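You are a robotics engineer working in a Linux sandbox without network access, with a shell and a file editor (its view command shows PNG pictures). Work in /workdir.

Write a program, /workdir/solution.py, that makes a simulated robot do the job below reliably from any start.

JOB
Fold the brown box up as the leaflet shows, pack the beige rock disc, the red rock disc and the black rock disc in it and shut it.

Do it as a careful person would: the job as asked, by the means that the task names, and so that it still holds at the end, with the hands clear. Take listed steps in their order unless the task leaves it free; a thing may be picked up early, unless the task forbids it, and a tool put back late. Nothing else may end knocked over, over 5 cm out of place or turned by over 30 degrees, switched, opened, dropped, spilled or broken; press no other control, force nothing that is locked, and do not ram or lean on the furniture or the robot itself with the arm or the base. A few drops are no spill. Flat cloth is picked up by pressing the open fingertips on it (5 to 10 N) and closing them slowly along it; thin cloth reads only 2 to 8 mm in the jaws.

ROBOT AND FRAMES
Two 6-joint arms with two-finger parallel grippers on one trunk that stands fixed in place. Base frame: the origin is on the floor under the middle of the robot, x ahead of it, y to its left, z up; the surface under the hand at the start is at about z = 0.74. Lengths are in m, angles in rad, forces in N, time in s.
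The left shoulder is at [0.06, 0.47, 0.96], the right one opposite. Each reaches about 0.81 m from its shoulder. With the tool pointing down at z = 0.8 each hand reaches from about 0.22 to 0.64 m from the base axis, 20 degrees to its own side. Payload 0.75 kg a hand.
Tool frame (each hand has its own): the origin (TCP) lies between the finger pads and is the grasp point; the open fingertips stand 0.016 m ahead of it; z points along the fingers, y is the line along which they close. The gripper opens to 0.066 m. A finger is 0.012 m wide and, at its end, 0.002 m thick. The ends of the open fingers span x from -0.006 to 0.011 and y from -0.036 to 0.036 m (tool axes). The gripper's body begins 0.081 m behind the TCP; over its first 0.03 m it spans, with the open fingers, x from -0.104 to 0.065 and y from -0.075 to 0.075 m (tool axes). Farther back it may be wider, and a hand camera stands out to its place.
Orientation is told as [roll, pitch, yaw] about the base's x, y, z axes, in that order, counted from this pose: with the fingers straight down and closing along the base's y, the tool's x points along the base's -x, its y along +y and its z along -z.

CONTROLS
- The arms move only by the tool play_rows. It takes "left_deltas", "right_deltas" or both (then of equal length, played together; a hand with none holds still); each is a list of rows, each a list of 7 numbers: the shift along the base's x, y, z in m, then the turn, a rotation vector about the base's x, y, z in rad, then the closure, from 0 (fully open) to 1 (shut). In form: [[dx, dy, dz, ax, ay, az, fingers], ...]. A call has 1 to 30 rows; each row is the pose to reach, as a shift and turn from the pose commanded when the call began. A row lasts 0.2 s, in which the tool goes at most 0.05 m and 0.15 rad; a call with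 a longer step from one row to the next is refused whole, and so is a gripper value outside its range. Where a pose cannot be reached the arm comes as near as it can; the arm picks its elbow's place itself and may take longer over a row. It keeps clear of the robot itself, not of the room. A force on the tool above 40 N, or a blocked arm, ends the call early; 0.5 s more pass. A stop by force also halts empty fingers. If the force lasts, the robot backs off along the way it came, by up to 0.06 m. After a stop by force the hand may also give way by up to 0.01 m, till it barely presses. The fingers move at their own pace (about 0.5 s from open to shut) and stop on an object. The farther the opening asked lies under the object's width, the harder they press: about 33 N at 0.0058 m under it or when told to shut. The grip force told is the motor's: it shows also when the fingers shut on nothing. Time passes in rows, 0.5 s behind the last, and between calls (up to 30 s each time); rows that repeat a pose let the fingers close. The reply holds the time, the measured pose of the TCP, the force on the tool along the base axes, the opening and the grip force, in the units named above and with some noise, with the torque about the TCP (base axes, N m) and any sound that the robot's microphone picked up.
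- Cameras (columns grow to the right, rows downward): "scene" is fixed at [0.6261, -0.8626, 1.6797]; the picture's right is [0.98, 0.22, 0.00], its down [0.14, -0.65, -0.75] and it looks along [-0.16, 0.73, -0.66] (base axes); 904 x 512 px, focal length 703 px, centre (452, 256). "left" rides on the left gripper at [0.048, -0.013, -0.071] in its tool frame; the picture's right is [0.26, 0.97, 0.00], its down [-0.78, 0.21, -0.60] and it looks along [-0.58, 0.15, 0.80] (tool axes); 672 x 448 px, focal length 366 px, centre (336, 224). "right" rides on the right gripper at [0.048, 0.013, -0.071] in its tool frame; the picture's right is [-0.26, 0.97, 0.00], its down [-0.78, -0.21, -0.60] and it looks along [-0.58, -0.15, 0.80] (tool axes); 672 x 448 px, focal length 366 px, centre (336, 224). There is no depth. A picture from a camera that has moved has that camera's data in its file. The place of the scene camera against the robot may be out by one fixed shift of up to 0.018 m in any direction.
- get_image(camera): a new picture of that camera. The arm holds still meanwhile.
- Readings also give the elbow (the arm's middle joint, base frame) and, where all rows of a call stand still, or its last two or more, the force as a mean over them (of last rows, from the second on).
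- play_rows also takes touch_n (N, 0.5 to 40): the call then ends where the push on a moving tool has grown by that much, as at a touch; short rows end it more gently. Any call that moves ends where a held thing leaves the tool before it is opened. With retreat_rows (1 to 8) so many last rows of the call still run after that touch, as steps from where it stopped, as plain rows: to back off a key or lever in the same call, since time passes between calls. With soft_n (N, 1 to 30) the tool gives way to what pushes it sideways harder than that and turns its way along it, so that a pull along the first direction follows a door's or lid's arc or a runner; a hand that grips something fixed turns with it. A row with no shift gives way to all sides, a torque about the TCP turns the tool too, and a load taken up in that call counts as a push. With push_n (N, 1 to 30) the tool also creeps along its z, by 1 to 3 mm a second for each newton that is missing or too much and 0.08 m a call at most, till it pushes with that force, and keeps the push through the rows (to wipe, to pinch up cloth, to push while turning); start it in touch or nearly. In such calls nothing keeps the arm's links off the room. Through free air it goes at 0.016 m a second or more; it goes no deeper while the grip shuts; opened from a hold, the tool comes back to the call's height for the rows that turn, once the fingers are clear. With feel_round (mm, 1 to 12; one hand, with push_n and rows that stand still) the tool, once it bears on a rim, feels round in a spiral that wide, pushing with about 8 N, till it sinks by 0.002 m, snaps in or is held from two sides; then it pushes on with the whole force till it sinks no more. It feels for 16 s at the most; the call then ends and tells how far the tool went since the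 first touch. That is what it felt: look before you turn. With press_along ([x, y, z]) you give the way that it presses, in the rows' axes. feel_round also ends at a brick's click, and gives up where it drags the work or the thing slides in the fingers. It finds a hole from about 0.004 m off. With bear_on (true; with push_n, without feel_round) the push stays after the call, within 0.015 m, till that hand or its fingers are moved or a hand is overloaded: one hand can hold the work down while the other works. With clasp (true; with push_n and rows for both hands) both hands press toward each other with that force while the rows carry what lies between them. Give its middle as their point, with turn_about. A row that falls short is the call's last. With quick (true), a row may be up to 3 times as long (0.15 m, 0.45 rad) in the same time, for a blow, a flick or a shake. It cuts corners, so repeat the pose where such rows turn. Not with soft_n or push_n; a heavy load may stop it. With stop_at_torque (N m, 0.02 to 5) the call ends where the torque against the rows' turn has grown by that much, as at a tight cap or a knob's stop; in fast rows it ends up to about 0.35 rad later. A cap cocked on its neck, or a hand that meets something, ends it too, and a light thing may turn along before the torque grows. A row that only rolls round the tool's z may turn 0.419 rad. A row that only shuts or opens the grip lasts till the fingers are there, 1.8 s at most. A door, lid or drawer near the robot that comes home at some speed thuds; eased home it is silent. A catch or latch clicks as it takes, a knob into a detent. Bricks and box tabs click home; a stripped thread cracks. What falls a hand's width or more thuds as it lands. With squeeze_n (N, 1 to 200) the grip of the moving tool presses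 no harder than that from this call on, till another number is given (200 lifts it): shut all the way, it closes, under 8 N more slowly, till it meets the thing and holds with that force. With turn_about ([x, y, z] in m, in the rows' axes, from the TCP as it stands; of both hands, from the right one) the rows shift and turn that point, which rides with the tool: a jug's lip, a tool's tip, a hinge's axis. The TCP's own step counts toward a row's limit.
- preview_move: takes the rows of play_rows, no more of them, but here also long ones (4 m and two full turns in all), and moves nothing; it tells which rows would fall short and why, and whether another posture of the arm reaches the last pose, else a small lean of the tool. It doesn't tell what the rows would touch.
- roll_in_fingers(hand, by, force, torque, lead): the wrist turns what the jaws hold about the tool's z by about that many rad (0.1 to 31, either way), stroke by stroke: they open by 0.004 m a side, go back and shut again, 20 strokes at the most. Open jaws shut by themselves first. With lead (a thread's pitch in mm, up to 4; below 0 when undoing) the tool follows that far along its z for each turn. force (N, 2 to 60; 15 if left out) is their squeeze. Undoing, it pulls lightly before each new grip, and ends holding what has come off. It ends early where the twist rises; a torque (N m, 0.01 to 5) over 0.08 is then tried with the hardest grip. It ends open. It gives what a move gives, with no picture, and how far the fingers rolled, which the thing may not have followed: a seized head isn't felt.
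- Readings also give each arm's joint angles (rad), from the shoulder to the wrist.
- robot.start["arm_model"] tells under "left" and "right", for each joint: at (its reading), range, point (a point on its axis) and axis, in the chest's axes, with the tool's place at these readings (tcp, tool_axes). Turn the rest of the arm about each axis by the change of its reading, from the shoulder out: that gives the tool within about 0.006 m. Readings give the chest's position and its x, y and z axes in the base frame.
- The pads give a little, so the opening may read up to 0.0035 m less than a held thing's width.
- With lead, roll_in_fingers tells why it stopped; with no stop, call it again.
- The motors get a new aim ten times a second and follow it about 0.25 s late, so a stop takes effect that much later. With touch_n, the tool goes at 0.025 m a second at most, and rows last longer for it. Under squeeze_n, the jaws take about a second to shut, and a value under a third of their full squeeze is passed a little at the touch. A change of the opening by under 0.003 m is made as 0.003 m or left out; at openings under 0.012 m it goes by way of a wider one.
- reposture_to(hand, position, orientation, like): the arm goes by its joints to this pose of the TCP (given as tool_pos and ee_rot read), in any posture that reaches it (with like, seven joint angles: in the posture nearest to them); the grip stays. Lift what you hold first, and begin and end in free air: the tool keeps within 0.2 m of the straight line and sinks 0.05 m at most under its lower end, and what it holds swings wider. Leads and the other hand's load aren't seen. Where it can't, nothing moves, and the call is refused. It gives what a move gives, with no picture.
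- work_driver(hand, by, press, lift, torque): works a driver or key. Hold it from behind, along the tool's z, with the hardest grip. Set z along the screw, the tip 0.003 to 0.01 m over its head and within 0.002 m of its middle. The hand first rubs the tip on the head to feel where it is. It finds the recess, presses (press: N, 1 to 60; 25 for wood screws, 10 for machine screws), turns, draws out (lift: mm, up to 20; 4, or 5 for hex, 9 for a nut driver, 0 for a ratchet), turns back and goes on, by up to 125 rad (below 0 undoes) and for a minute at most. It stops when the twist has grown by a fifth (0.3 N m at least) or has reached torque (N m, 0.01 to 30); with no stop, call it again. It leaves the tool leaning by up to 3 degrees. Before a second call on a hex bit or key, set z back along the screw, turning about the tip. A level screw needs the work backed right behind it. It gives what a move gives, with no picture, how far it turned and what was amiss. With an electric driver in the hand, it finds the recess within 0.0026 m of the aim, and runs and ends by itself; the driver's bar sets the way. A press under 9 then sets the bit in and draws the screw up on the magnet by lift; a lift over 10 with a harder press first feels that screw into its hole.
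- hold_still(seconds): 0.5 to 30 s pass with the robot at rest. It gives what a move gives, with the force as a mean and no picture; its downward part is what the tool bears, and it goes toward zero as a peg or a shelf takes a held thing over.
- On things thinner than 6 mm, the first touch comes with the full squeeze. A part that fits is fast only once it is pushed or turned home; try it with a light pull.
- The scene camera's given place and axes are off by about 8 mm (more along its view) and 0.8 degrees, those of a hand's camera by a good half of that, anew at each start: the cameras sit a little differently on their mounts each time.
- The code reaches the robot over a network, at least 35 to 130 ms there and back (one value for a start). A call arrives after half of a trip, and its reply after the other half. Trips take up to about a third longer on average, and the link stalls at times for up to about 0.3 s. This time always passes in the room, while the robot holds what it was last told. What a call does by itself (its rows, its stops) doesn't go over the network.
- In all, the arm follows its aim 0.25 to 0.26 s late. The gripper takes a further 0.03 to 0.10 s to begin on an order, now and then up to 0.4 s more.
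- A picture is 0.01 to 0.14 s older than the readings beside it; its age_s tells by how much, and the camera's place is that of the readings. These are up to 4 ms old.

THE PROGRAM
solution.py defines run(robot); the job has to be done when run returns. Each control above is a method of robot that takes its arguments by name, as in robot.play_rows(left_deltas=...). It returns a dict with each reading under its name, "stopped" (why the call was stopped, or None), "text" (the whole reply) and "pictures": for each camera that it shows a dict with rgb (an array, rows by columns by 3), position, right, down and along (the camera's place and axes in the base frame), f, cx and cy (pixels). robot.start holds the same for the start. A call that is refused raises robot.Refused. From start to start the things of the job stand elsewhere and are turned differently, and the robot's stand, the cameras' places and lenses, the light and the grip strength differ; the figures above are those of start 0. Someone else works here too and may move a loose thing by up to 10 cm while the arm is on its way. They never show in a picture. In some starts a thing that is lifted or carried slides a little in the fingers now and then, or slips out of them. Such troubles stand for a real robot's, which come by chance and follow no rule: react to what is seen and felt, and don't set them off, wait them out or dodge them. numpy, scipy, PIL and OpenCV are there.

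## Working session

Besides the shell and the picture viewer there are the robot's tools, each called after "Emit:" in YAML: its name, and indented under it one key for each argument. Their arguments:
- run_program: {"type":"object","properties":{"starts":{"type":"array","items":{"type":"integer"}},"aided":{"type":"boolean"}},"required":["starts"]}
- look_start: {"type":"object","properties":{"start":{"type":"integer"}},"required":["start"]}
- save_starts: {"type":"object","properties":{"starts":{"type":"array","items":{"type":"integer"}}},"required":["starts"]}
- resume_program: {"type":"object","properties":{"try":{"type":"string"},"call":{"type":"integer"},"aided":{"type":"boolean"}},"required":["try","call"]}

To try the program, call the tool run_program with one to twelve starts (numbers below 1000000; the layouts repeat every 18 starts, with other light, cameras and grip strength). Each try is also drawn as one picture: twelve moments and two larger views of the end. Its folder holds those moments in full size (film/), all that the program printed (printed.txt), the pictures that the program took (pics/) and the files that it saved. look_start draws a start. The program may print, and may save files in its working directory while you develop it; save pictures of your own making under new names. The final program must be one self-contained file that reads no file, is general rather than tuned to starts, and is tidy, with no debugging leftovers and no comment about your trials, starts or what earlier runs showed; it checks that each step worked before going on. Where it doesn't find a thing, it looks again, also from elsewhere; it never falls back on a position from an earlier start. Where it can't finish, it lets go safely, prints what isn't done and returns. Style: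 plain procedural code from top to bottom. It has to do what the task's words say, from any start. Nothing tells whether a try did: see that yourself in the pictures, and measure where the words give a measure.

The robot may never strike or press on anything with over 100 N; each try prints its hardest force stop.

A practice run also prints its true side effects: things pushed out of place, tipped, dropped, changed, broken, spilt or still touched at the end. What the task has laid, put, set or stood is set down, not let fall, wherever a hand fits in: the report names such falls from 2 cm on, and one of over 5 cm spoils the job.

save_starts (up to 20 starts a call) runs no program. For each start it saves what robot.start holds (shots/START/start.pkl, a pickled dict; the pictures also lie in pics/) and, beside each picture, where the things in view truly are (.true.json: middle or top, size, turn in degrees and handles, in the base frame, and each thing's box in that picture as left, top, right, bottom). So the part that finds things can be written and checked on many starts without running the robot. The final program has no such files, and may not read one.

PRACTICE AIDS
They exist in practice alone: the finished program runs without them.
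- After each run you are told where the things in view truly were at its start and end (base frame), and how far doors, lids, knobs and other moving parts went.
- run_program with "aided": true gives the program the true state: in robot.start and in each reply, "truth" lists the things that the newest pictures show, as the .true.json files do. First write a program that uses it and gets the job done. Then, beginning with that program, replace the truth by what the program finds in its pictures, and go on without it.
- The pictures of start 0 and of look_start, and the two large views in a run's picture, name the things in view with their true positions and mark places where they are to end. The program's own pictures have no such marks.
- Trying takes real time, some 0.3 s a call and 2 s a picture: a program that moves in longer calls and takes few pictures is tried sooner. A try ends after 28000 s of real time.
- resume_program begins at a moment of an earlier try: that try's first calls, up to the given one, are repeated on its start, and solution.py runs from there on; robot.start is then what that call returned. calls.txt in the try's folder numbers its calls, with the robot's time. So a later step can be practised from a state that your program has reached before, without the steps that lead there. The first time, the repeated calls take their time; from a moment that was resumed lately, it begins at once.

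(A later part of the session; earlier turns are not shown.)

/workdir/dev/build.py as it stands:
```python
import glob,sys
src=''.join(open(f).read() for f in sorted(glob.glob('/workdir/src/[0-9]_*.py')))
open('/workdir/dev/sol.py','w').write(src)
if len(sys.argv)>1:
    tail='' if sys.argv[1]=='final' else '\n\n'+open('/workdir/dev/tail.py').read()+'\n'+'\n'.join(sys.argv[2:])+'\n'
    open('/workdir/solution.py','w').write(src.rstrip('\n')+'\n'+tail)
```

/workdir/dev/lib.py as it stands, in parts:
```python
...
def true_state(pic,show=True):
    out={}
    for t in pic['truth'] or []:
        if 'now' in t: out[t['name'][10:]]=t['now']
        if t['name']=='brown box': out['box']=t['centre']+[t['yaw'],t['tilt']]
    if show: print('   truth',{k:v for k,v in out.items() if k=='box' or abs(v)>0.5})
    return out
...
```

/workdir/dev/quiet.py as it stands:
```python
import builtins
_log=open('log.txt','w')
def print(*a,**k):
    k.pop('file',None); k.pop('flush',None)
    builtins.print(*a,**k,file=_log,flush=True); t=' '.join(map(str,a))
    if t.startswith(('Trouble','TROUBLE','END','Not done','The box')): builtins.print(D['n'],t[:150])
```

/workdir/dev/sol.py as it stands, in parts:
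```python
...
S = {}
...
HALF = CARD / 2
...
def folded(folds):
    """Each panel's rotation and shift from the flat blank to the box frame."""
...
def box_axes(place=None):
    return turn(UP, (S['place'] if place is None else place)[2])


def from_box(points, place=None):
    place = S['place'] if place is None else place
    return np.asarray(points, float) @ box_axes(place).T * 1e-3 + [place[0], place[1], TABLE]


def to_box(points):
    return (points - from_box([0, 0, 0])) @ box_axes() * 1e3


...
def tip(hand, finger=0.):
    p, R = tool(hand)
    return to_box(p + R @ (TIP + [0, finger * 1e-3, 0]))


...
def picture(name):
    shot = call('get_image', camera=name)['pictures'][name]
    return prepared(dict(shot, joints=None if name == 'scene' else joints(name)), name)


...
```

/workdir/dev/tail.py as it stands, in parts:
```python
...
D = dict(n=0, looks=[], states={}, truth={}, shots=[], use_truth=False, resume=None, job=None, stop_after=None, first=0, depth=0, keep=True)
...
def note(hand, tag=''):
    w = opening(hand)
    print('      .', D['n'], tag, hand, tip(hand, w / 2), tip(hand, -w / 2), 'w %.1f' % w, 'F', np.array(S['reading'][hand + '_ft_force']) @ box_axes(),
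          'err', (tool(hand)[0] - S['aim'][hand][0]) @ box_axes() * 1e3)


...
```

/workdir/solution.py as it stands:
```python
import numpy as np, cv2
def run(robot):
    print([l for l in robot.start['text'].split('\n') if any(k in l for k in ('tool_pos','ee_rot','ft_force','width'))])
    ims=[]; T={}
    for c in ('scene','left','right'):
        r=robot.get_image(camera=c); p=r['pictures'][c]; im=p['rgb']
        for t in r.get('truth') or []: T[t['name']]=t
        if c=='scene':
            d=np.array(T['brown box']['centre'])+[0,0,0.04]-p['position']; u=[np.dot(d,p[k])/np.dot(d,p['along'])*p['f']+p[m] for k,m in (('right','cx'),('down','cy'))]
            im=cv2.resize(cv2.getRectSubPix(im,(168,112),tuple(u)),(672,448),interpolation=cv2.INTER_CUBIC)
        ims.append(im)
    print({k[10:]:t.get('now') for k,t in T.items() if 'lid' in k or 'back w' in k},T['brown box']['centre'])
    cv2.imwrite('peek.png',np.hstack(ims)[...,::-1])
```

Emit:
resume_program:
  try: "142_start430"
  call: 461
  aided: true

```text
start 430: the program ran to its end; ended at 956 s after 3 calls; force stops 0; side effects: disc box lid is still touched; disc box flap is still touched; picture: runs/147_start430/film.png
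truly, at the start (base frame, m): brown box middle [0.324, 0.105, 0.741], turned -54.0 degrees; rock disc middle [0.413, -0.121, 0.753], turned -152.0 degrees; brown box inside top [0.325, 0.106, 0.743], turned -54.0 degrees; rock disc middle [0.467, -0.179, 0.753], turned -137.0 degrees; rock disc middle [0.521, -0.238, 0.753], turned -122.0 degrees; disc tray middle [0.467, -0.179, 0.744], turned -137.0 degrees; brown box right front ear middle [0.324, -0.041, 0.741], turned to -0.0 degrees (shut 90.0, open 0.0); brown box front wall middle [0.257, 0.056, 0.741], turned to -0.0 degrees (shut 90.0, open 0.0); brown box wall top middle [0.236, 0.041, 0.741], turned to -0.0 degrees (shut 90.0, open 0.0); brown box inner wall middle [0.217, 0.027, 0.741], turned to 0.0 degrees (shut 90.0, open 0.0); brown box right side middle [0.393, 0.009, 0.741], turned to 0.0 degrees (shut 90.0, open 0.0); brown box left front ear middle [0.186, 0.15, 0.741], turned to -0.0 degrees (shut 90.0, open 0.0); brown box left side middle [0.255, 0.201, 0.741], turned to 0.0 degrees (shut 90.0, open 0.0); brown box back wall middle [0.391, 0.154, 0.741], turned to -0.0 degrees (shut 90.0, open 0.0); brown box right back ear middle [0.46, 0.058, 0.741], turned to 0.0 degrees (shut 90.0, open 0.0); brown box left back ear middle [0.322, 0.249, 0.741], turned to 0.0 degrees (shut 90.0, open 0.0)
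truly, at the end (base frame, m): brown box middle [0.313, 0.095, 0.741], turned -24.0 degrees; brown box lid middle [0.316, 0.101, 0.801], turned to 72.1 degrees (shut 90.0, open 0.0); brown box lid flap middle [0.293, 0.05, 0.801], turned to 97.0 degrees (shut 90.0, open 0.0); brown box wall top middle [0.289, 0.042, 0.784], turned to 90.8 degrees (shut 90.0, open 0.0); brown box front wall middle [0.288, 0.039, 0.763], turned to 90.2 degrees (shut 90.0, open 0.0); brown box left lid wing middle [0.229, 0.133, 0.787], turned to 88.5 degrees (shut 90.0, open 0.0); brown box right lid wing middle [0.397, 0.057, 0.787], turned to 90.1 degrees (shut 90.0, open 0.0); brown box right side middle [0.402, 0.055, 0.763], turned to 89.2 degrees (shut 90.0, open 0.0); brown box back wall middle [0.339, 0.151, 0.763], turned to 90.6 degrees (shut 90.0, open 0.0); disc tray middle [0.467, -0.179, 0.744], turned -137.0 degrees
truly, parts that move: brown box right front ear turns from 90 (shut) to 0 (open) degrees: -0 at the start, -0 to -0 on the way, -0 at the end; brown box front wall turns from 90 (shut) to 0 (open) degrees: -0 at the start, -0 to 90.2 on the way, 90.2 at the end; brown box wall top turns from 90 (shut) to 0 (open) degrees: -0 at the start, -0 to 90.8 on the way, 90.8 at the end; brown box inner wall turns from 90 (shut) to 0 (open) degrees: 0 at the start, 0 to 0 on the way, 0 at the end; brown box right side turns from 90 (shut) to 0 (open) degrees: 0 at the start, 0 to 89.2 on the way, 89.2 at the end; brown box left front ear turns from 90 (shut) to 0 (open) degrees: -0 at the start, -0 to -0 on the way, -0 at the end; brown box left side turns from 90 (shut) to 0 (open) degrees: 0 at the start, 0 to 90.9 on the way, 90.9 at the end; brown box back wall turns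 from 90 (shut) to 0 (open) degrees: -0 at the start, -0 to 90.6 on the way, 90.6 at the end
['left_tool_pos: [0.29, 0.0975, 0.8285]', 'left_ee_rot: [0.049, 0.74, 1.16]', 'left_ft_force: [-6.0, 15.8, 22.3]', 'left_grip_width: 0.0498', 'right_tool_pos: [0.3259, 0.0165, 0.8008]', 'right_ee_rot: [-0.066, -0.387, 1.262]', 'right_ft_force: [-3.6, -8.3, 1.2]', 'right_grip_width: 0.0502']
{'lid': 72.1, 'lid flap': 97.0, 'right lid wing': 90.1, 'back wall': 90.6, 'left lid wing': 88.5} [0.313, 0.095, 0.741]
```

```bash
cd /workdir && python3 -c "
import cv2,numpy as np
a=np.vstack([cv2.imread('runs/%d_start430/peek.png'%k) for k in (146,147)]); cv2.imwrite('v.png',cv2.resize(a,None,fx=0.85,fy=0.85,interpolation=cv2.INTER_AREA))"
```

```text
(no output)
```

View /workdir/v.png

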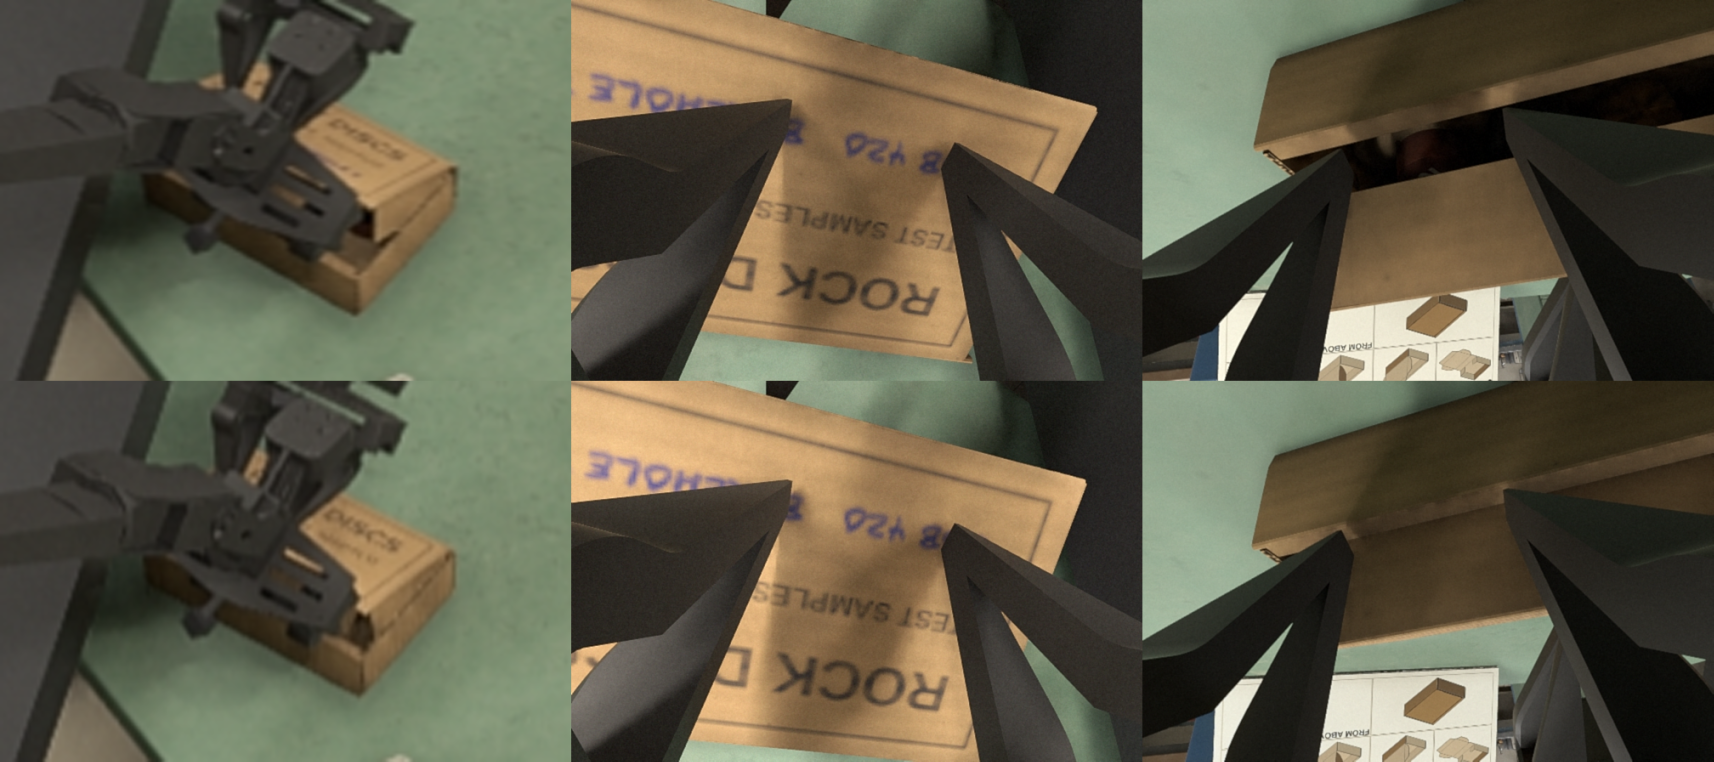

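Emit:
resume_program:
  try: "142_start430"
  call: 463
  aided: true

```text
start 430: the program ran to its end; ended at 961 s after 3 calls; force stops 0; side effects: disc box lid is still touched; disc box flap is still touched; picture: runs/148_start430/film.png
truly, at the start (base frame, m): brown box middle [0.324, 0.105, 0.741], turned -54.0 degrees; rock disc middle [0.413, -0.121, 0.753], turned -152.0 degrees; brown box inside top [0.325, 0.106, 0.743], turned -54.0 degrees; rock disc middle [0.467, -0.179, 0.753], turned -137.0 degrees; rock disc middle [0.521, -0.238, 0.753], turned -122.0 degrees; disc tray middle [0.467, -0.179, 0.744], turned -137.0 degrees; brown box right front ear middle [0.324, -0.041, 0.741], turned to -0.0 degrees (shut 90.0, open 0.0); brown box front wall middle [0.257, 0.056, 0.741], turned to -0.0 degrees (shut 90.0, open 0.0); brown box wall top middle [0.236, 0.041, 0.741], turned to -0.0 degrees (shut 90.0, open 0.0); brown box inner wall middle [0.217, 0.027, 0.741], turned to 0.0 degrees (shut 90.0, open 0.0); brown box right side middle [0.393, 0.009, 0.741], turned to 0.0 degrees (shut 90.0, open 0.0); brown box left front ear middle [0.186, 0.15, 0.741], turned to -0.0 degrees (shut 90.0, open 0.0); brown box left side middle [0.255, 0.201, 0.741], turned to 0.0 degrees (shut 90.0, open 0.0); brown box back wall middle [0.391, 0.154, 0.741], turned to -0.0 degrees (shut 90.0, open 0.0); brown box right back ear middle [0.46, 0.058, 0.741], turned to 0.0 degrees (shut 90.0, open 0.0); brown box left back ear middle [0.322, 0.249, 0.741], turned to 0.0 degrees (shut 90.0, open 0.0)
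truly, at the end (base frame, m): brown box middle [0.322, 0.1, 0.741], turned -21.0 degrees; brown box lid middle [0.326, 0.11, 0.798], turned to 80.1 degrees (shut 90.0, open 0.0); brown box lid flap middle [0.302, 0.049, 0.799], turned to 66.5 degrees (shut 90.0, open 0.0); brown box front wall middle [0.3, 0.043, 0.763], turned to 89.3 degrees (shut 90.0, open 0.0); brown box right lid wing middle [0.41, 0.07, 0.784], turned to 89.5 degrees (shut 90.0, open 0.0); brown box right side middle [0.413, 0.065, 0.763], turned to 89.2 degrees (shut 90.0, open 0.0); disc tray middle [0.467, -0.179, 0.744], turned -137.0 degrees
truly, parts that move: brown box right front ear turns from 90 (shut) to 0 (open) degrees: -0 at the start, -0 to -0 on the way, -0 at the end; brown box front wall turns from 90 (shut) to 0 (open) degrees: -0 at the start, -0 to 90.2 on the way, 89.3 at the end; brown box wall top turns from 90 (shut) to 0 (open) degrees: -0 at the start, -0 to 90.8 on the way, 90.8 at the end; brown box inner wall turns from 90 (shut) to 0 (open) degrees: 0 at the start, 0 to 0 on the way, 0 at the end; brown box right side turns from 90 (shut) to 0 (open) degrees: 0 at the start, 0 to 89.2 on the way, 89.2 at the end; brown box left front ear turns from 90 (shut) to 0 (open) degrees: -0 at the start, -0 to -0 on the way, -0 at the end; brown box left side turns from 90 (shut) to 0 (open) degrees: 0 at the start, 0 to 90.9 on the way, 90.9 at the end; brown box back wall turns from 90 (shut) to 0 (open) degrees: -0 at the start, -0 to 90.6 on the way, 85.5 at the end
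['left_tool_pos: [0.2964, 0.0994, 0.8262]', 'left_ee_rot: [0.044, 0.74, 1.176]', 'left_ft_force: [-1.3, 11.8, 16.9]', 'left_grip_width: 0.0495', 'right_tool_pos: [0.3322, 0.0103, 0.7936]', 'right_ee_rot: [-0.073, -0.361, 1.269]', 'right_ft_force: [-2.3, -11.0, -8.5]', 'right_grip_width: 0.0498']
{'lid': 80.1, 'lid flap': 66.6, 'right lid wing': 89.5, 'back wall': 85.5} [0.322, 0.1, 0.741]
```

Emit:
resume_program:
  try: "142_start430"
  call: 465
  aided: true

```text
start 430: the program ran to its end; ended at 966 s after 3 calls; force stops 0; side effects: disc box flap is still touched; picture: runs/149_start430/film.png
truly, at the start (base frame, m): brown box middle [0.324, 0.105, 0.741], turned -54.0 degrees; rock disc middle [0.413, -0.121, 0.753], turned -152.0 degrees; brown box inside top [0.325, 0.106, 0.743], turned -54.0 degrees; rock disc middle [0.467, -0.179, 0.753], turned -137.0 degrees; rock disc middle [0.521, -0.238, 0.753], turned -122.0 degrees; disc tray middle [0.467, -0.179, 0.744], turned -137.0 degrees; brown box right front ear middle [0.324, -0.041, 0.741], turned to -0.0 degrees (shut 90.0, open 0.0); brown box front wall middle [0.257, 0.056, 0.741], turned to -0.0 degrees (shut 90.0, open 0.0); brown box wall top middle [0.236, 0.041, 0.741], turned to -0.0 degrees (shut 90.0, open 0.0); brown box inner wall middle [0.217, 0.027, 0.741], turned to 0.0 degrees (shut 90.0, open 0.0); brown box right side middle [0.393, 0.009, 0.741], turned to 0.0 degrees (shut 90.0, open 0.0); brown box left front ear middle [0.186, 0.15, 0.741], turned to -0.0 degrees (shut 90.0, open 0.0); brown box left side middle [0.255, 0.201, 0.741], turned to 0.0 degrees (shut 90.0, open 0.0); brown box back wall middle [0.391, 0.154, 0.741], turned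 to -0.0 degrees (shut 90.0, open 0.0); brown box right back ear middle [0.46, 0.058, 0.741], turned to 0.0 degrees (shut 90.0, open 0.0); brown box left back ear middle [0.322, 0.249, 0.741], turned to 0.0 degrees (shut 90.0, open 0.0)
truly, at the end (base frame, m): brown box middle [0.326, 0.124, 0.741], turned -17.0 degrees; brown box inside top [0.327, 0.126, 0.743], turned -17.0 degrees; brown box lid flap middle [0.307, 0.062, 0.798], turned to 5.4 degrees (shut 90.0, open 0.0); brown box lid middle [0.328, 0.132, 0.791], turned to 86.9 degrees (shut 90.0, open 0.0); brown box front wall middle [0.308, 0.065, 0.763], turned to 89.3 degrees (shut 90.0, open 0.0); brown box right lid wing middle [0.415, 0.101, 0.776], turned to 89.2 degrees (shut 90.0, open 0.0); brown box right side middle [0.419, 0.096, 0.763], turned to 89.2 degrees (shut 90.0, open 0.0); disc tray middle [0.467, -0.179, 0.744], turned -137.0 degrees
truly, parts that move: brown box right front ear turns from 90 (shut) to 0 (open) degrees: -0 at the start, -0 to -0 on the way, -0 at the end; brown box front wall turns from 90 (shut) to 0 (open) degrees: -0 at the start, -0 to 90.2 on the way, 89.3 at the end; brown box wall top turns from 90 (shut) to 0 (open) degrees: -0 at the start, -0 to 90.8 on the way, 90.7 at the end; brown box inner wall turns from 90 (shut) to 0 (open) degrees: 0 at the start, 0 to 0 on the way, 0 at the end; brown box right side turns from 90 (shut) to 0 (open) degrees: 0 at the start, 0 to 89.2 on the way, 89.2 at the end; brown box left front ear turns from 90 (shut) to 0 (open) degrees: -0 at the start, -0 to -0 on the way, -0 at the end; brown box left side turns from 90 (shut) to 0 (open) degrees: 0 at the start, 0 to 90.9 on the way, 90.9 at the end; brown box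 back wall turns from 90 (shut) to 0 (open) degrees: -0 at the start, -0 to 90.6 on the way, 86.4 at the end
['left_tool_pos: [0.288, 0.0986, 0.8173]', 'left_ee_rot: [0.058, 0.724, 1.164]', 'left_ft_force: [-0.2, 5.2, 3.5]', 'left_grip_width: 0.0498', 'right_tool_pos: [0.3335, 0.0185, 0.7996]', 'right_ee_rot: [-0.068, -0.384, 1.255]', 'right_ft_force: [-1.7, -7.0, -1.0]', 'right_grip_width: 0.0498']
{'lid flap': 5.4, 'lid': 86.9, 'back wall': 86.4, 'right lid wing': 89.2} [0.326, 0.124, 0.741]
```

```bash
cd /workdir && python3 -c "
import cv2,numpy as np
a=np.vstack([cv2.imread('runs/%d_start430/peek.png'%k) for k in (148,149)]); cv2.imwrite('v.png',cv2.resize(a,None,fx=0.75,fy=0.75,interpolation=cv2.INTER_AREA))"
```

```text
(no output)
```

View /workdir/v.png

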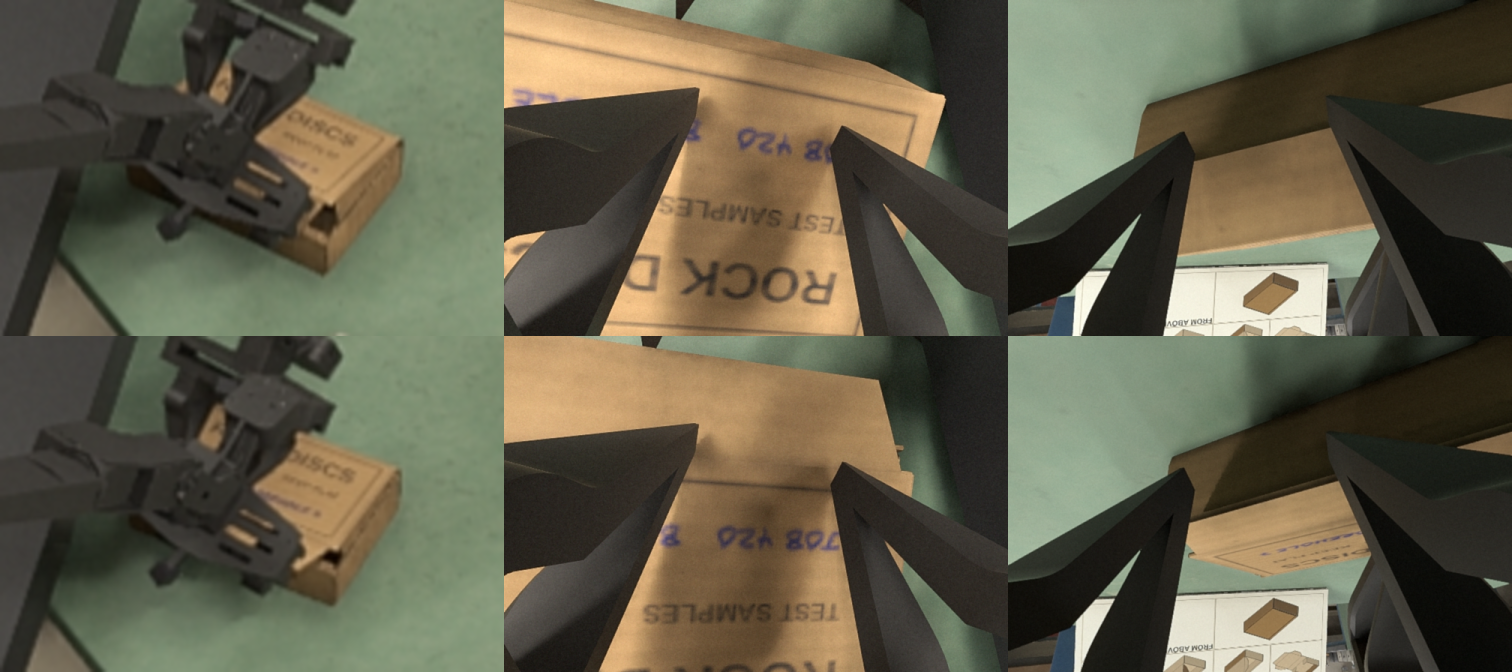

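```bash
cd /workdir && cat > dev/x8.py <<'E'
_drive=drive
def drive(paths,squeeze=None):
    try:
        _drive(paths,squeeze)
    finally:
        st=[f.name for f in traceback.extract_stack()]; who=st[-2]
        if who in ('tuck_flap','shut','reach_lid') or ('tuck_flap' in st and who=='press'):
            D['truth']={}; picture('scene'); pl,f=true_state(); F=D.setdefault('F',{}); F.update(f); keep=S['place']
            if pl is None:
                b=D['truth'].get('brown box'); pl=keep if b is None else np.r_[b['centre'][:2],keep[2]]
            slid=np.r_[to_box(from_box([0,0,0],pl))[:2],np.degrees(pl[2]-keep[2])]; S['place']=pl
            R,t=folded(F)['flap']
            print('  ',D['n'],who,[F.get(k) for k in ('back','lid','flap')],'slid',slid,'edge',(R@[0,252.5,-HALF]+t)[1:],*[x for h in paths for x in (h[0],tip(h),(np.array(S['reading'][h+'_ft_force'])@box_axes()).round())])
            S['place']=keep
        if 'bite_side' in st and who in ('press','bite_side') and S['folds']['left']<6: note('left','bite')
E
python3 dev/build.py dev "$(cat dev/quiet.py)" "$(cat dev/x8.py)"
```

```text
(no output)
```

Emit:
run_program:
  starts: [426,430,420]
  aided: true

```text
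start 426: the program ran to its end; ended at 1176 s after 576 calls; force stops 2, the hardest at 44 N; side effects: none; picture: runs/150_start426/film.png
truly, at the start (base frame, m): brown box middle [0.314, 0.094, 0.741], turned -55.0 degrees; rock disc middle [0.495, -0.156, 0.753], turned -60.0 degrees; brown box inside top [0.315, 0.095, 0.743], turned -55.0 degrees; rock disc middle [0.552, -0.099, 0.753], turned -45.0 degrees; rock disc middle [0.608, -0.043, 0.753], turned -30.0 degrees; disc tray middle [0.552, -0.099, 0.744], turned -45.0 degrees; brown box right front ear middle [0.313, -0.052, 0.741], turned to -0.0 degrees (shut 90.0, open 0.0); brown box right side middle [0.383, -0.002, 0.741], turned to 0.0 degrees (shut 90.0, open 0.0); brown box back wall middle [0.382, 0.142, 0.741], turned to -0.0 degrees (shut 90.0, open 0.0); brown box left back ear middle [0.313, 0.238, 0.741], turned to 0.0 degrees (shut 90.0, open 0.0); brown box left side middle [0.245, 0.19, 0.741], turned to 0.0 degrees (shut 90.0, open 0.0); brown box lid middle [0.445, 0.188, 0.741], turned to -0.0 degrees (shut 90.0, open 0.0); brown box right back ear middle [0.45, 0.046, 0.741], turned to 0.0 degrees (shut 90.0, open 0.0); brown box front wall middle [0.246, 0.046, 0.741], turned to -0.0 degrees (shut 90.0, open 0.0); brown box left lid wing middle [0.385, 0.277, 0.741], turned to 0.0 degrees (shut 90.0, open 0.0); brown box left front ear middle [0.176, 0.141, 0.741], turned to -0.0 degrees (shut 90.0, open 0.0)
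truly, at the end (base frame, m): brown box inside top [0.337, 0.07, 0.743], turned -24.0 degrees; brown box back wall middle [0.362, 0.126, 0.763], turned to 87.3 degrees (shut 90.0, open 0.0); brown box left lid wing middle [0.254, 0.11, 0.766], turned to 88.9 degrees (shut 90.0, open 0.0); brown box lid middle [0.339, 0.075, 0.782], turned to 95.5 degrees (shut 90.0, open 0.0); brown box left side middle [0.248, 0.107, 0.763], turned to 90.1 degrees (shut 90.0, open 0.0); disc box leaflet middle [0.702, 0.346, 0.873], turned -46.0 degrees; brown box left front ear middle [0.25, 0.043, 0.763], turned to 89.5 degrees (shut 90.0, open 0.0); brown box wall top middle [0.313, 0.015, 0.784], turned to 91.3 degrees (shut 90.0, open 0.0)
truly, parts that move: brown box right front ear turns from 90 (shut) to 0 (open) degrees: -0 at the start, -35.1 to 149.3 on the way, 89.5 at the end; brown box right side turns from 90 (shut) to 0 (open) degrees: 0 at the start, 0 to 150.3 on the way, 89.8 at the end; brown box back wall turns from 90 (shut) to 0 (open) degrees: -0 at the start, -0.7 to 90.6 on the way, 87.3 at the end; brown box left back ear turns from 90 (shut) to 0 (open) degrees: 0 at the start, -41.9 to 151.2 on the way, 89.4 at the end; brown box left side turns from 90 (shut) to 0 (open) degrees: 0 at the start, 0 to 151.7 on the way, 90.1 at the end; brown box lid turns from 90 (shut) to 0 (open) degrees: -0 at the start, -0 to 95.5 on the way, 95.5 at the end; brown box right back ear turns from 90 (shut) to 0 (open) degrees: 0 at the start, -35.7 to 150.2 on the way, 89.3 at the end; brown box front wall turns from 90 (shut) to 0 (open) degrees: -0 at the start, -1.8 to 91.1 on the way, 89.3 at the end
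68 Trouble while folding the sides: stopped in row 7 (left hand): the force on the tool passed its limit at 40 N (the readings are from after the stop); 
94 Trouble while folding the sides: stopped in row 2 (left hand): the force on the tool passed its limit at 44 N (the readings are from after the stop); 
576 The box is folded, packed and shut.
576 END calls 576 t 1176.1

start 430: the program ran to its end; ended at 958 s after 452 calls; force stops 0; side effects: none; picture: runs/150_start430/film.png
truly, at the start (base frame, m): brown box middle [0.324, 0.105, 0.741], turned -54.0 degrees; rock disc middle [0.413, -0.121, 0.753], turned -152.0 degrees; brown box inside top [0.325, 0.106, 0.743], turned -54.0 degrees; rock disc middle [0.467, -0.179, 0.753], turned -137.0 degrees; rock disc middle [0.521, -0.238, 0.753], turned -122.0 degrees; disc tray middle [0.467, -0.179, 0.744], turned -137.0 degrees; brown box right front ear middle [0.324, -0.041, 0.741], turned to -0.0 degrees (shut 90.0, open 0.0); brown box front wall middle [0.257, 0.056, 0.741], turned to -0.0 degrees (shut 90.0, open 0.0); brown box wall top middle [0.236, 0.041, 0.741], turned to -0.0 degrees (shut 90.0, open 0.0); brown box inner wall middle [0.217, 0.027, 0.741], turned to 0.0 degrees (shut 90.0, open 0.0); brown box right side middle [0.393, 0.009, 0.741], turned to 0.0 degrees (shut 90.0, open 0.0); brown box left front ear middle [0.186, 0.15, 0.741], turned to -0.0 degrees (shut 90.0, open 0.0); brown box left side middle [0.255, 0.201, 0.741], turned to 0.0 degrees (shut 90.0, open 0.0); brown box back wall middle [0.391, 0.154, 0.741], turned to -0.0 degrees (shut 90.0, open 0.0); brown box right back ear middle [0.46, 0.058, 0.741], turned to 0.0 degrees (shut 90.0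, open 0.0); brown box left back ear middle [0.322, 0.249, 0.741], turned to 0.0 degrees (shut 90.0, open 0.0)
truly, at the end (base frame, m): brown box middle [0.311, 0.097, 0.741], turned -25.0 degrees; brown box inside top [0.312, 0.099, 0.743], turned -25.0 degrees; brown box back wall middle [0.337, 0.154, 0.763], turned to 87.2 degrees (shut 90.0, open 0.0); brown box left lid wing middle [0.23, 0.14, 0.767], turned to 89.8 degrees (shut 90.0, open 0.0); brown box lid middle [0.314, 0.103, 0.783], turned to 94.4 degrees (shut 90.0, open 0.0); brown box left side middle [0.224, 0.137, 0.763], turned to 90.7 degrees (shut 90.0, open 0.0); disc tray middle [0.467, -0.179, 0.744], turned -137.0 degrees; brown box wall top middle [0.287, 0.044, 0.785], turned to 88.9 degrees (shut 90.0, open 0.0); brown box right lid wing middle [0.397, 0.063, 0.767], turned to 89.7 degrees (shut 90.0, open 0.0); brown box left front ear middle [0.224, 0.073, 0.763], turned to 89.6 degrees (shut 90.0, open 0.0); brown box lid flap middle [0.29, 0.051, 0.764], turned to 85.1 degrees (shut 90.0, open 0.0); brown box right side middle [0.399, 0.057, 0.763], turned to 89.7 degrees (shut 90.0, open 0.0); brown box inner wall middle [0.288, 0.047, 0.764], turned to 90.2 degrees (shut 90.0, open 0.0); brown box front wall middle [0.285, 0.041, 0.763], turned to 89.3 degrees (shut 90.0, open 0.0)
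truly, parts that move: brown box right front ear turns from 90 (shut) to 0 (open) degrees: -0 at the start, -54.6 to 146.3 on the way, 89.5 at the end; brown box front wall turns from 90 (shut) to 0 (open) degrees: -0 at the start, -5.9 to 90.9 on the way, 89.3 at the end; brown box wall top turns from 90 (shut) to 0 (open) degrees: -0 at the start, -1.9 to 97.6 on the way, 88.9 at the end; brown box inner wall turns from 90 (shut) to 0 (open) degrees: 0 at the start, -1.3 to 109.7 on the way, 90.2 at the end; brown box right side turns from 90 (shut) to 0 (open) degrees: 0 at the start, 0 to 156 on the way, 89.7 at the end; brown box left front ear turns from 90 (shut) to 0 (open) degrees: -0 at the start, -52.4 to 149.9 on the way, 89.6 at the end; brown box left side turns from 90 (shut) to 0 (open) degrees: 0 at the start, 0 to 154.7 on the way, 90.7 at the end; brown box back wall turns from 90 (shut) to 0 (open) degrees: -0 at the start, -0.3 to 90.6 on the way, 87.2 at the end
452 The box is folded, packed and shut.
452 END calls 452 t 958.1

start 420: the program ran to its end; ended at 980 s after 470 calls; force stops 0; side effects: none; picture: runs/150_start420/film.png
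truly, at the start (base frame, m): brown box middle [0.382, 0.22, 0.741], turned -46.0 degrees; rock disc middle [0.558, 0.023, 0.753], turned -174.0 degrees; brown box inside top [0.383, 0.222, 0.743], turned -46.0 degrees; rock disc middle [0.587, -0.052, 0.753], turned -159.0 degrees; rock disc middle [0.616, -0.126, 0.753], turned -144.0 degrees; brown box front wall middle [0.322, 0.163, 0.741], turned to -0.0 degrees (shut 90.0, open 0.0); brown box left side middle [0.3, 0.306, 0.741], turned to 0.0 degrees (shut 90.0, open 0.0); brown box wall top middle [0.304, 0.146, 0.741], turned to -0.0 degrees (shut 90.0, open 0.0); brown box left front ear middle [0.239, 0.246, 0.741], turned to -0.0 degrees (shut 90.0, open 0.0); brown box back wall middle [0.442, 0.278, 0.741], turned to -0.0 degrees (shut 90.0, open 0.0); brown box inner wall middle [0.286, 0.129, 0.741], turned to 0.0 degrees (shut 90.0, open 0.0); brown box left back ear middle [0.36, 0.363, 0.741], turned to 0.0 degrees (shut 90.0, open 0.0); brown box right side middle [0.464, 0.135, 0.741], turned to 0.0 degrees (shut 90.0, open 0.0); brown box right front ear middle [0.402, 0.076, 0.741], turned to -0.0 degrees (shut 90.0, open 0.0); brown box right back ear middle [0.523, 0.193, 0.741], turned to 0.0 degrees (shut 90.0, open 0.0); brown box lid middle [0.498, 0.332, 0.741], turned to -0.0 degrees (shut 90.0, open 0.0)
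truly, at the end (base frame, m): brown box inside top [0.301, 0.129, 0.743], turned -29.0 degrees; brown box back wall middle [0.331, 0.182, 0.763], turned to 87.2 degrees (shut 90.0, open 0.0); brown box left lid wing middle [0.222, 0.177, 0.767], turned to 89.4 degrees (shut 90.0, open 0.0); brown box lid middle [0.304, 0.134, 0.783], turned to 94.5 degrees (shut 90.0, open 0.0); brown box left side middle [0.217, 0.174, 0.763], turned to 91.7 degrees (shut 90.0, open 0.0); brown box wall top middle [0.272, 0.076, 0.785], turned to 90.5 degrees (shut 90.0, open 0.0); brown box right lid wing middle [0.384, 0.087, 0.767], turned to 88.6 degrees (shut 90.0, open 0.0); brown box lid flap middle [0.276, 0.084, 0.764], turned to 85.0 degrees (shut 90.0, open 0.0); brown box inner wall middle [0.274, 0.08, 0.763], turned to 88.6 degrees (shut 90.0, open 0.0); brown box right side middle [0.385, 0.081, 0.763], turned to 89.7 degrees (shut 90.0, open 0.0); brown box front wall middle [0.271, 0.074, 0.763], turned to 89.3 degrees (shut 90.0, open 0.0)
truly, parts that move: brown box front wall turns from 90 (shut) to 0 (open) degrees: -0 at the start, -3.6 to 90.9 on the way, 89.3 at the end; brown box left side turns from 90 (shut) to 0 (open) degrees: 0 at the start, 0 to 159.8 on the way, 91.7 at the end; brown box wall top turns from 90 (shut) to 0 (open) degrees: -0 at the start, -0.2 to 98.8 on the way, 90.5 at the end; brown box left front ear turns from 90 (shut) to 0 (open) degrees: -0 at the start, -69.4 to 151.1 on the way, 89.6 at the end; brown box back wall turns from 90 (shut) to 0 (open) degrees: -0 at the start, -0.4 to 90.6 on the way, 87.2 at the end; brown box inner wall turns from 90 (shut) to 0 (open) degrees: 0 at the start, 0 to 109.5 on the way, 88.6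 at the end; brown box left back ear turns from 90 (shut) to 0 (open) degrees: 0 at the start, -69.8 to 152.8 on the way, 89.5 at the end; brown box right side turns from 90 (shut) to 0 (open) degrees: 0 at the start, 0 to 154.4 on the way, 89.7 at the end
470 The box is folded, packed and shut.
470 END calls 470 t 980.0
```

```bash
cd /workdir && for s in 430 420 426; do grep -A14 " shut(" runs/150_start$s/log.txt | cut -c1-210; done; grep -B1 -A75 "fold_sides" runs/150_start426/log.txt | cut -c1-170 | head -80
```

```text
421 t=888 shut()
   427 press [18.5, 24.0, 61.8] slid [-5.6 -3.4  0.2] edge [178.7 125.3] r [ 51.3 -52.5  47.1] [-1.  4. 16.]
   432 reach_lid [84.7, 62.7, 61.7] slid [-5.5 -3.6  0.1] edge [-60.7  89.7] l [-19.5  -6.2  95.1] [0. 1. 3.]
   434 tuck_flap [84.8, 62.7, 61.7] slid [-5.5 -3.6  0.1] edge [-60.9  89.5] r [ 50.2 -79.3  59.8] [ 1.  6. -3.]
   436 tuck_flap [88.6, 64.3, 61.7] slid [-5.5 -3.6  0.1] edge [-67.4  77.6] l [-18.7 -10.2  86.4] [ 0. -1.  3.] r [ 51.  -80.5  60.5] [ 0. -5.  2.]
   438 tuck_flap [85.4, 67.4, 94.3] slid [-4.3 -2.5  0.8] edge [-50.4  64.9] r [ 48.4 -49.5  52.3] [ -0. -10.  -2.] l [-18.5  -7.4  86.2] [-1.  2.  6.]
   440 tuck_flap [86.2, 85.1, 91.1] slid [-4.  -0.3  1.4] edge [-53.5  27.5] l [-22.6 -20.5  62.5] [-3.  3.  4.]
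   442 tuck_flap [86.2, 85.2, 91.1] slid [-4.  -0.3  1.4] edge [-53.5  27.3] r [ 45.1 -99.5  85.1] [ 0.  6. -3.]
   444 shut [90.6, 92.8, 87.5] slid [-3.7 -0.4  1.4] edge [-52.8   3.3] l [-23.1 -23.6  44.9] [-7.  5. 11.]
448 t=943 overlook('left', [0.315, 0.096, 0.74], np.float64(0.2571622292937703))
    451 look moved [2.4 2.1 1.6] err [ 5.8  1.1 -0.1] lid 94(-3), left back ear 89(-6), back 87, flap 85, right back ear 89 cpu 9.6
The box is folded, packed and shut.
END calls 452 t 958.1
439 t=907 shut()
   445 press [18.2, 24.9, 61.3] slid [-6.6 -4.5  0.4] edge [177.9 125.9] r [ 50.3 -51.3  47.9] [ 0.  0. 16.]
   450 reach_lid [82.7, 65.6, 61.3] slid [-6.6 -4.5  0.4] edge [-60.   87.8] l [-18.4  -5.8  94.6] [2. 0. 3.]
   452 tuck_flap [82.8, 65.8, 60.8] slid [-6.7 -4.3  0.6] edge [-60.5  87.4] r [ 48.7 -77.3  60. ] [-2.  6. -4.]
   454 tuck_flap [83.7, 70.6, 60.8] slid [-6.7 -4.3  0.6] edge [-64.8  74.6] l [-18.2  -8.1  85.9] [ 2. -0.  2.] r [ 48.8 -79.6  59.2] [ 1. -6.  1.]
   456 tuck_flap [83.6, 70.7, 90.5] slid [-6.2 -2.5  1.3] edge [-51.6  62.7] r [ 53.2 -49.4  52. ] [  2. -11.  -1.] l [-18.4  -8.   85.1] [-0.  2.  6.]
   458 tuck_flap [86.4, 86.8, 90.5] slid [-5.9 -1.4  2. ] edge [-53.4  23.7] l [-21.9 -18.5  60.6] [-1.  1.  4.]
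   460 tuck_flap [86.4, 86.9, 90.5] slid [-6.2 -1.6  2. ] edge [-53.3  23.5] r [ 46.1 -99.2  84.8] [-1.  7. -3.]
   462 shut [90.6, 92.8, 87.5] slid [-6.2 -1.6  2. ] edge [-52.8   3.3] l [-22.5 -22.2  44.5] [-6.  4. 15.]
466 t=963 overlook('left', [0.306, 0.126, 0.74], np.float64(0.2571622292937703))
    469 look moved [2.6 1.9 1.7] err [ 8.   0.5 -0.5] lid 94, flap 85(-23), back 87 cpu 11.3 [0.96, 0.78, 0.98, 0.92, 0.96]
The box is folded, packed and shut.
END calls 470 t 980.0
545 t=1101 shut()
   551 press [18.0, 19.2, None] slid [ 8.4  3.  -0.5] edge [221.1 103. ] r [ 36.  -56.   50.2] [-1. -8. 19.]
   556 reach_lid [89.3, 55.1, 59.3] slid [ 8.4  3.  -0.5] edge [-62.2  97.8] l [-30.8 -10.4  97.2] [-2.  3.  8.]
   558 tuck_flap [90.4, 55.1, 56.1] slid [9.  4.1 0.1] edge [-64.7  97.2] r [ 34.2 -85.4  61.8] [ 1.  4. -3.]
   560 tuck_flap [90.6, 61.1, 56.1] slid [9.  4.1 0.1] edge [-69.8  83.3] l [-32.3 -16.1  87.4] [ 1. -1.  4.] r [ 37.  -87.8  60.3] [-1. -5.  1.]
   562 tuck_flap [86.4, 65.3, 90.1] slid [10.6  6.   0.8] edge [-53.   68.3] r [ 36.3 -57.7  50.2] [ -0. -10.  -2.] l [-32.6 -12.5  86.2] [0. 2. 8.]
   564 tuck_flap [86.2, 84.6, 91.3] slid [9.6 8.4 1.8] edge [-53.5  28.5] l [-37.2 -27.1  63.1] [-4.  4.  3.]
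   566 tuck_flap [86.2, 84.7, 91.2] slid [9.6 8.5 1.8] edge [-53.5  28.3] r [  32.3 -106.1   88.2] [ 1.  5. -2.]
   568 shut [88.0, 95.4, 84.3] slid [9.7 8.2 1.7] edge [-52.8   3.3] l [-35.8 -29.4  43.7] [-5.  2.  7.]
572 t=1156 overlook('left', [0.324, 0.065, 0.74], np.float64(0.2571622292937703))
    575 look moved [3.4 4.5 2. ] err [-8.9  1.3  0.3] lid 96(+4), left back ear 89(-4), back 87, flap 84(-20), right back ear 89 cpu 10.3 [0.97, 0.97, 0.88, 0.92, 0.91]
The box is folded, packed and shut.
END calls 576 t 1176.1
    42 look moved [-0.5 -0.2 -0.1] err [-8.7  1.8  0.3]  cpu 0.5
42 t=72 fold_sides()
44 t=72 overlook('left', [0.305, 0.096, 0.74], np.float64(0.2210975861938428))
    47 look moved [ 0.1 -0.5  0. ] err [-8.7  1.5  0.4] left 0(-8) cpu 1.5
48 t=81 drag([0.35, 0.095, -54.199],)
    57 look moved [-4.8 -2.3  0.3] err [-9.   1.9  0.4] left 0(-8) cpu 0.4
58 t=95 hold('right', (100, -75), [(140, 30), (120, 30), (100, 35), (140, 20), (120, 20), (105, 45)], 44, 14)
63 t=106 bite_side('left', 0)
      . 66 bite left [-145.    -0.5   -2.1] [-80.1  -0.5   0.8] w 65.0 F [ 5.2  0.4 20. ] err [-1.3 -0.6 -1.4]
      . 67 bite left [-139.3   -0.4   -1.6] [-81.1  -0.2   0.7] w 58.3 F [-5.2 -0.  19.8] err [-1.4 -0.4 -1.4]
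      >> 68 play_rows stopped in row 7 (left hand): the force on the tool passed its limit at 40 N (the readings are from after the stop); the commanded pose is now the m
      . 68 bite left [-140.7   -0.1   -1.8] [-88.5  -0.1   3. ] w 52.5 F [ 0.3 -0.3  6.7] err [-24.9  -0.1 -16.4]
Trouble while folding the sides: stopped in row 7 (left hand): the force on the tool passed its limit at 40 N (the readings are from after the stop); the commanded pose i
68 t=116 withdraw()
    81 look moved [ 0.3 -0.1 -0. ] err [-8.7  1.6  0.3]  cpu 0.4
81 t=134 fold_sides()
83 t=134 overlook('left', [0.346, 0.093, 0.74], np.float64(0.22144133893451423))
    86 look moved [-0.  -0.3 -0. ] err [-8.7  1.4  0.3] left 0(-20) cpu 1.4
87 t=139 hold('right', (100, -75), [(140, 30), (120, 30), (100, 35), (140, 20), (120, 20), (105, 45)], 44, 14)
92 t=151 bite_side('left', 0)
      >> 94 play_rows stopped in row 2 (left hand): the force on the tool passed its limit at 44 N (the readings are from after the stop); the commanded pose is now the m
Trouble while folding the sides: stopped in row 2 (left hand): the force on the tool passed its limit at 44 N (the readings are from after the stop); the commanded pose i
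94 t=156 withdraw()
    107 look moved [-0.1 -0.1  0.1] err [-8.5  2.   0.7] left 0(-20) cpu 1.0
107 t=175 fold_sides()
109 t=175 overlook('left', [0.345, 0.092, 0.74], np.float64(0.22153966912233428))
    112 look moved [-0.  -0.2 -0. ] err [-8.8  1.8  0.4]  cpu 1.4
113 t=180 hold('right', (100, -75), [(140, 30), (120, 30), (100, 35), (140, 20), (120, 20), (105, 45)], 44, 14)
118 t=192 bite_side('left', 0)
      . 123 bite left [-144.5    0.8   -1.8] [-79.    1.    1.2] w 65.5 F [ 5.   0.8 16.5] err [-0.4  0.8 -1.1]
      . 124 bite left [-140.1    0.7   -1.6] [-81.6   0.9   0.7] w 58.6 F [-3.5 -0.9 15.7] err [-1.9  0.8 -1.4]
      . 125 bite left [-127.1    1.6   29.6] [-92.    1.5   2. ] w 44.7 F [-19.1  -0.1  16.7] err [-8.3  1.5 -4.7]
      . 126 bite left [-142.8    0.2   18.4] [-79.1   0.3   1.9] w 65.8 F [ 6.4  0.5 -1.7] err [ 0.1  0.2 -1.4]
    129 look moved [ 0.9  0.1 -0.1] err [-8.5  1.3  0.2] left 20(-4) cpu 0.6
129 t=212 bite_side('left', 0)
    138 look moved [ 0.4 -0.5  0.1] err [-8.3  0.7  0.5] left 25(-5) cpu 0.6
138 t=230 bite_side('left', 0)
    149 look moved [ 0.1 -0.4  0.1] err [-8.2  0.3  0.6] left 40 cpu 0.6
149 t=251 bite_side('left', 0)
      >> 157 play_rows stopped in row 4 (left hand): the held thing left the tool; the commanded pose is now the measured one []
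    162 look moved [ 0.2 -0.2 -0.2] err [-8.   0.6  0.5] left 77 cpu 0.7
167 t=287 carry([0.38, 0.165, -26.002],)
      grip left 2.0 [-0.5 -0.9 -1.3]
    176 look moved [-0.8 -8.1 -3. ] err [-9.   0.9  0.1]  cpu 1.8
178 t=313 hold('right', (15, -125), [(115, 48)], 50, 12)
183 t=325 bite_side('right', 0)
    194 look moved [-7.3  2.5  2.4] err [-9.   0.6  0.3] right 2 cpu 0.8
194 t=345 bite_side('right', 6)
    205 look moved [-9.5  2.3  2.9] err [-8.7  0.5  0.1] right 4 cpu 0.7
205 t=364 bite_side('right', 3)
    217 look moved [-9.8  2.1  2.9] err [-9.3  0.4  0.2] right 21 cpu 0.7
220 t=400 carry([0.38, 0.165, -20.001],)
      grip left 2.0 [ 0.7  1.1 -1. ]
    228 look moved [-2.6 -1.8 -0.4] err [-9.8  1.  -0.2]  cpu 0.4
230 t=423 hold('right', (15, -125), [(115, 48)], 50, 12)
234 t=432 bite_side('right', 0)
    244 look moved [-3.6  0.4  1.5] err [-9.1 -0.   0.1] right 30 cpu 0.5
244 t=455 bite_side('right', 0)
    254 look moved [-4.3  1.8  1.5] err [-9.3  0.4 -0. ] right 41 cpu 0.5
254 t=474 bite_side('right', 0)
265 t=497 overlook('left', [0.37, 0.165, 0.74], np.float64(0.2551708887811212))
    268 look moved [-0.1 -0.8  0.2] err [-8.7 -0.4  0.2] right 74 cpu 10.7 [0.82, 0.83, 0.83, 0.88, 0.88, 0.88]
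268 t=505 crease_side('left', 15)
277 t=534 overlook('left', [0.369, 0.165, 0.74], np.float64(0.2549780601678356))
    280 look moved [0.2 0.  0.1] err [-8.5 -0.3  0.3] left 90, left front ear -19, left back ear -19 cpu 10.0 [0.92, 0.89, 0.89, 0.89]
280 t=539 crease_side('right', 15)
    289 look moved [-0.2  0.7 -0.1] err [-8.7  0.3  0.2] right 89, right front ear -15, right back ear -16 cpu 1.7
    291 look moved [-0.1  0.1 -0. ] err [-8.7  0.4  0.2]  cpu 1.1
291 t=569 fold_ears()
291 t=569 roll_ear('left', 'back')
      grip left 2.3 [-0.8  0.8 -1.6]
    300 look moved [ 0.3 -0.5  0. ] err [-8.5 -0.1  0.2] left back ear 85, left 88 cpu 1.8
300 t=597 roll_ear('right', 'back')
      grip left 2.3 [ 0.7  0.6 -1.3]
    309 look moved [ 0.5 -0.3  0.1] err [-8.5 -0.4  0.3] right back ear 85, right 86 cpu 2.7
309 t=622 tuck_ear('right', 'back', 168)
    315 look moved [-0.2  0.2 -0.3] err [-9.  -0.2  0.2] right back ear 92 cpu 1.3
315 t=637 roll_ear('left', 'front')
      grip left 2.3 [-0.8 -1.1 -1.5]
    327 look moved [-0.4  0.1  0.1] err [-8.6 -0.2  0.2] left front ear 83, left 90 cpu 1.9
```

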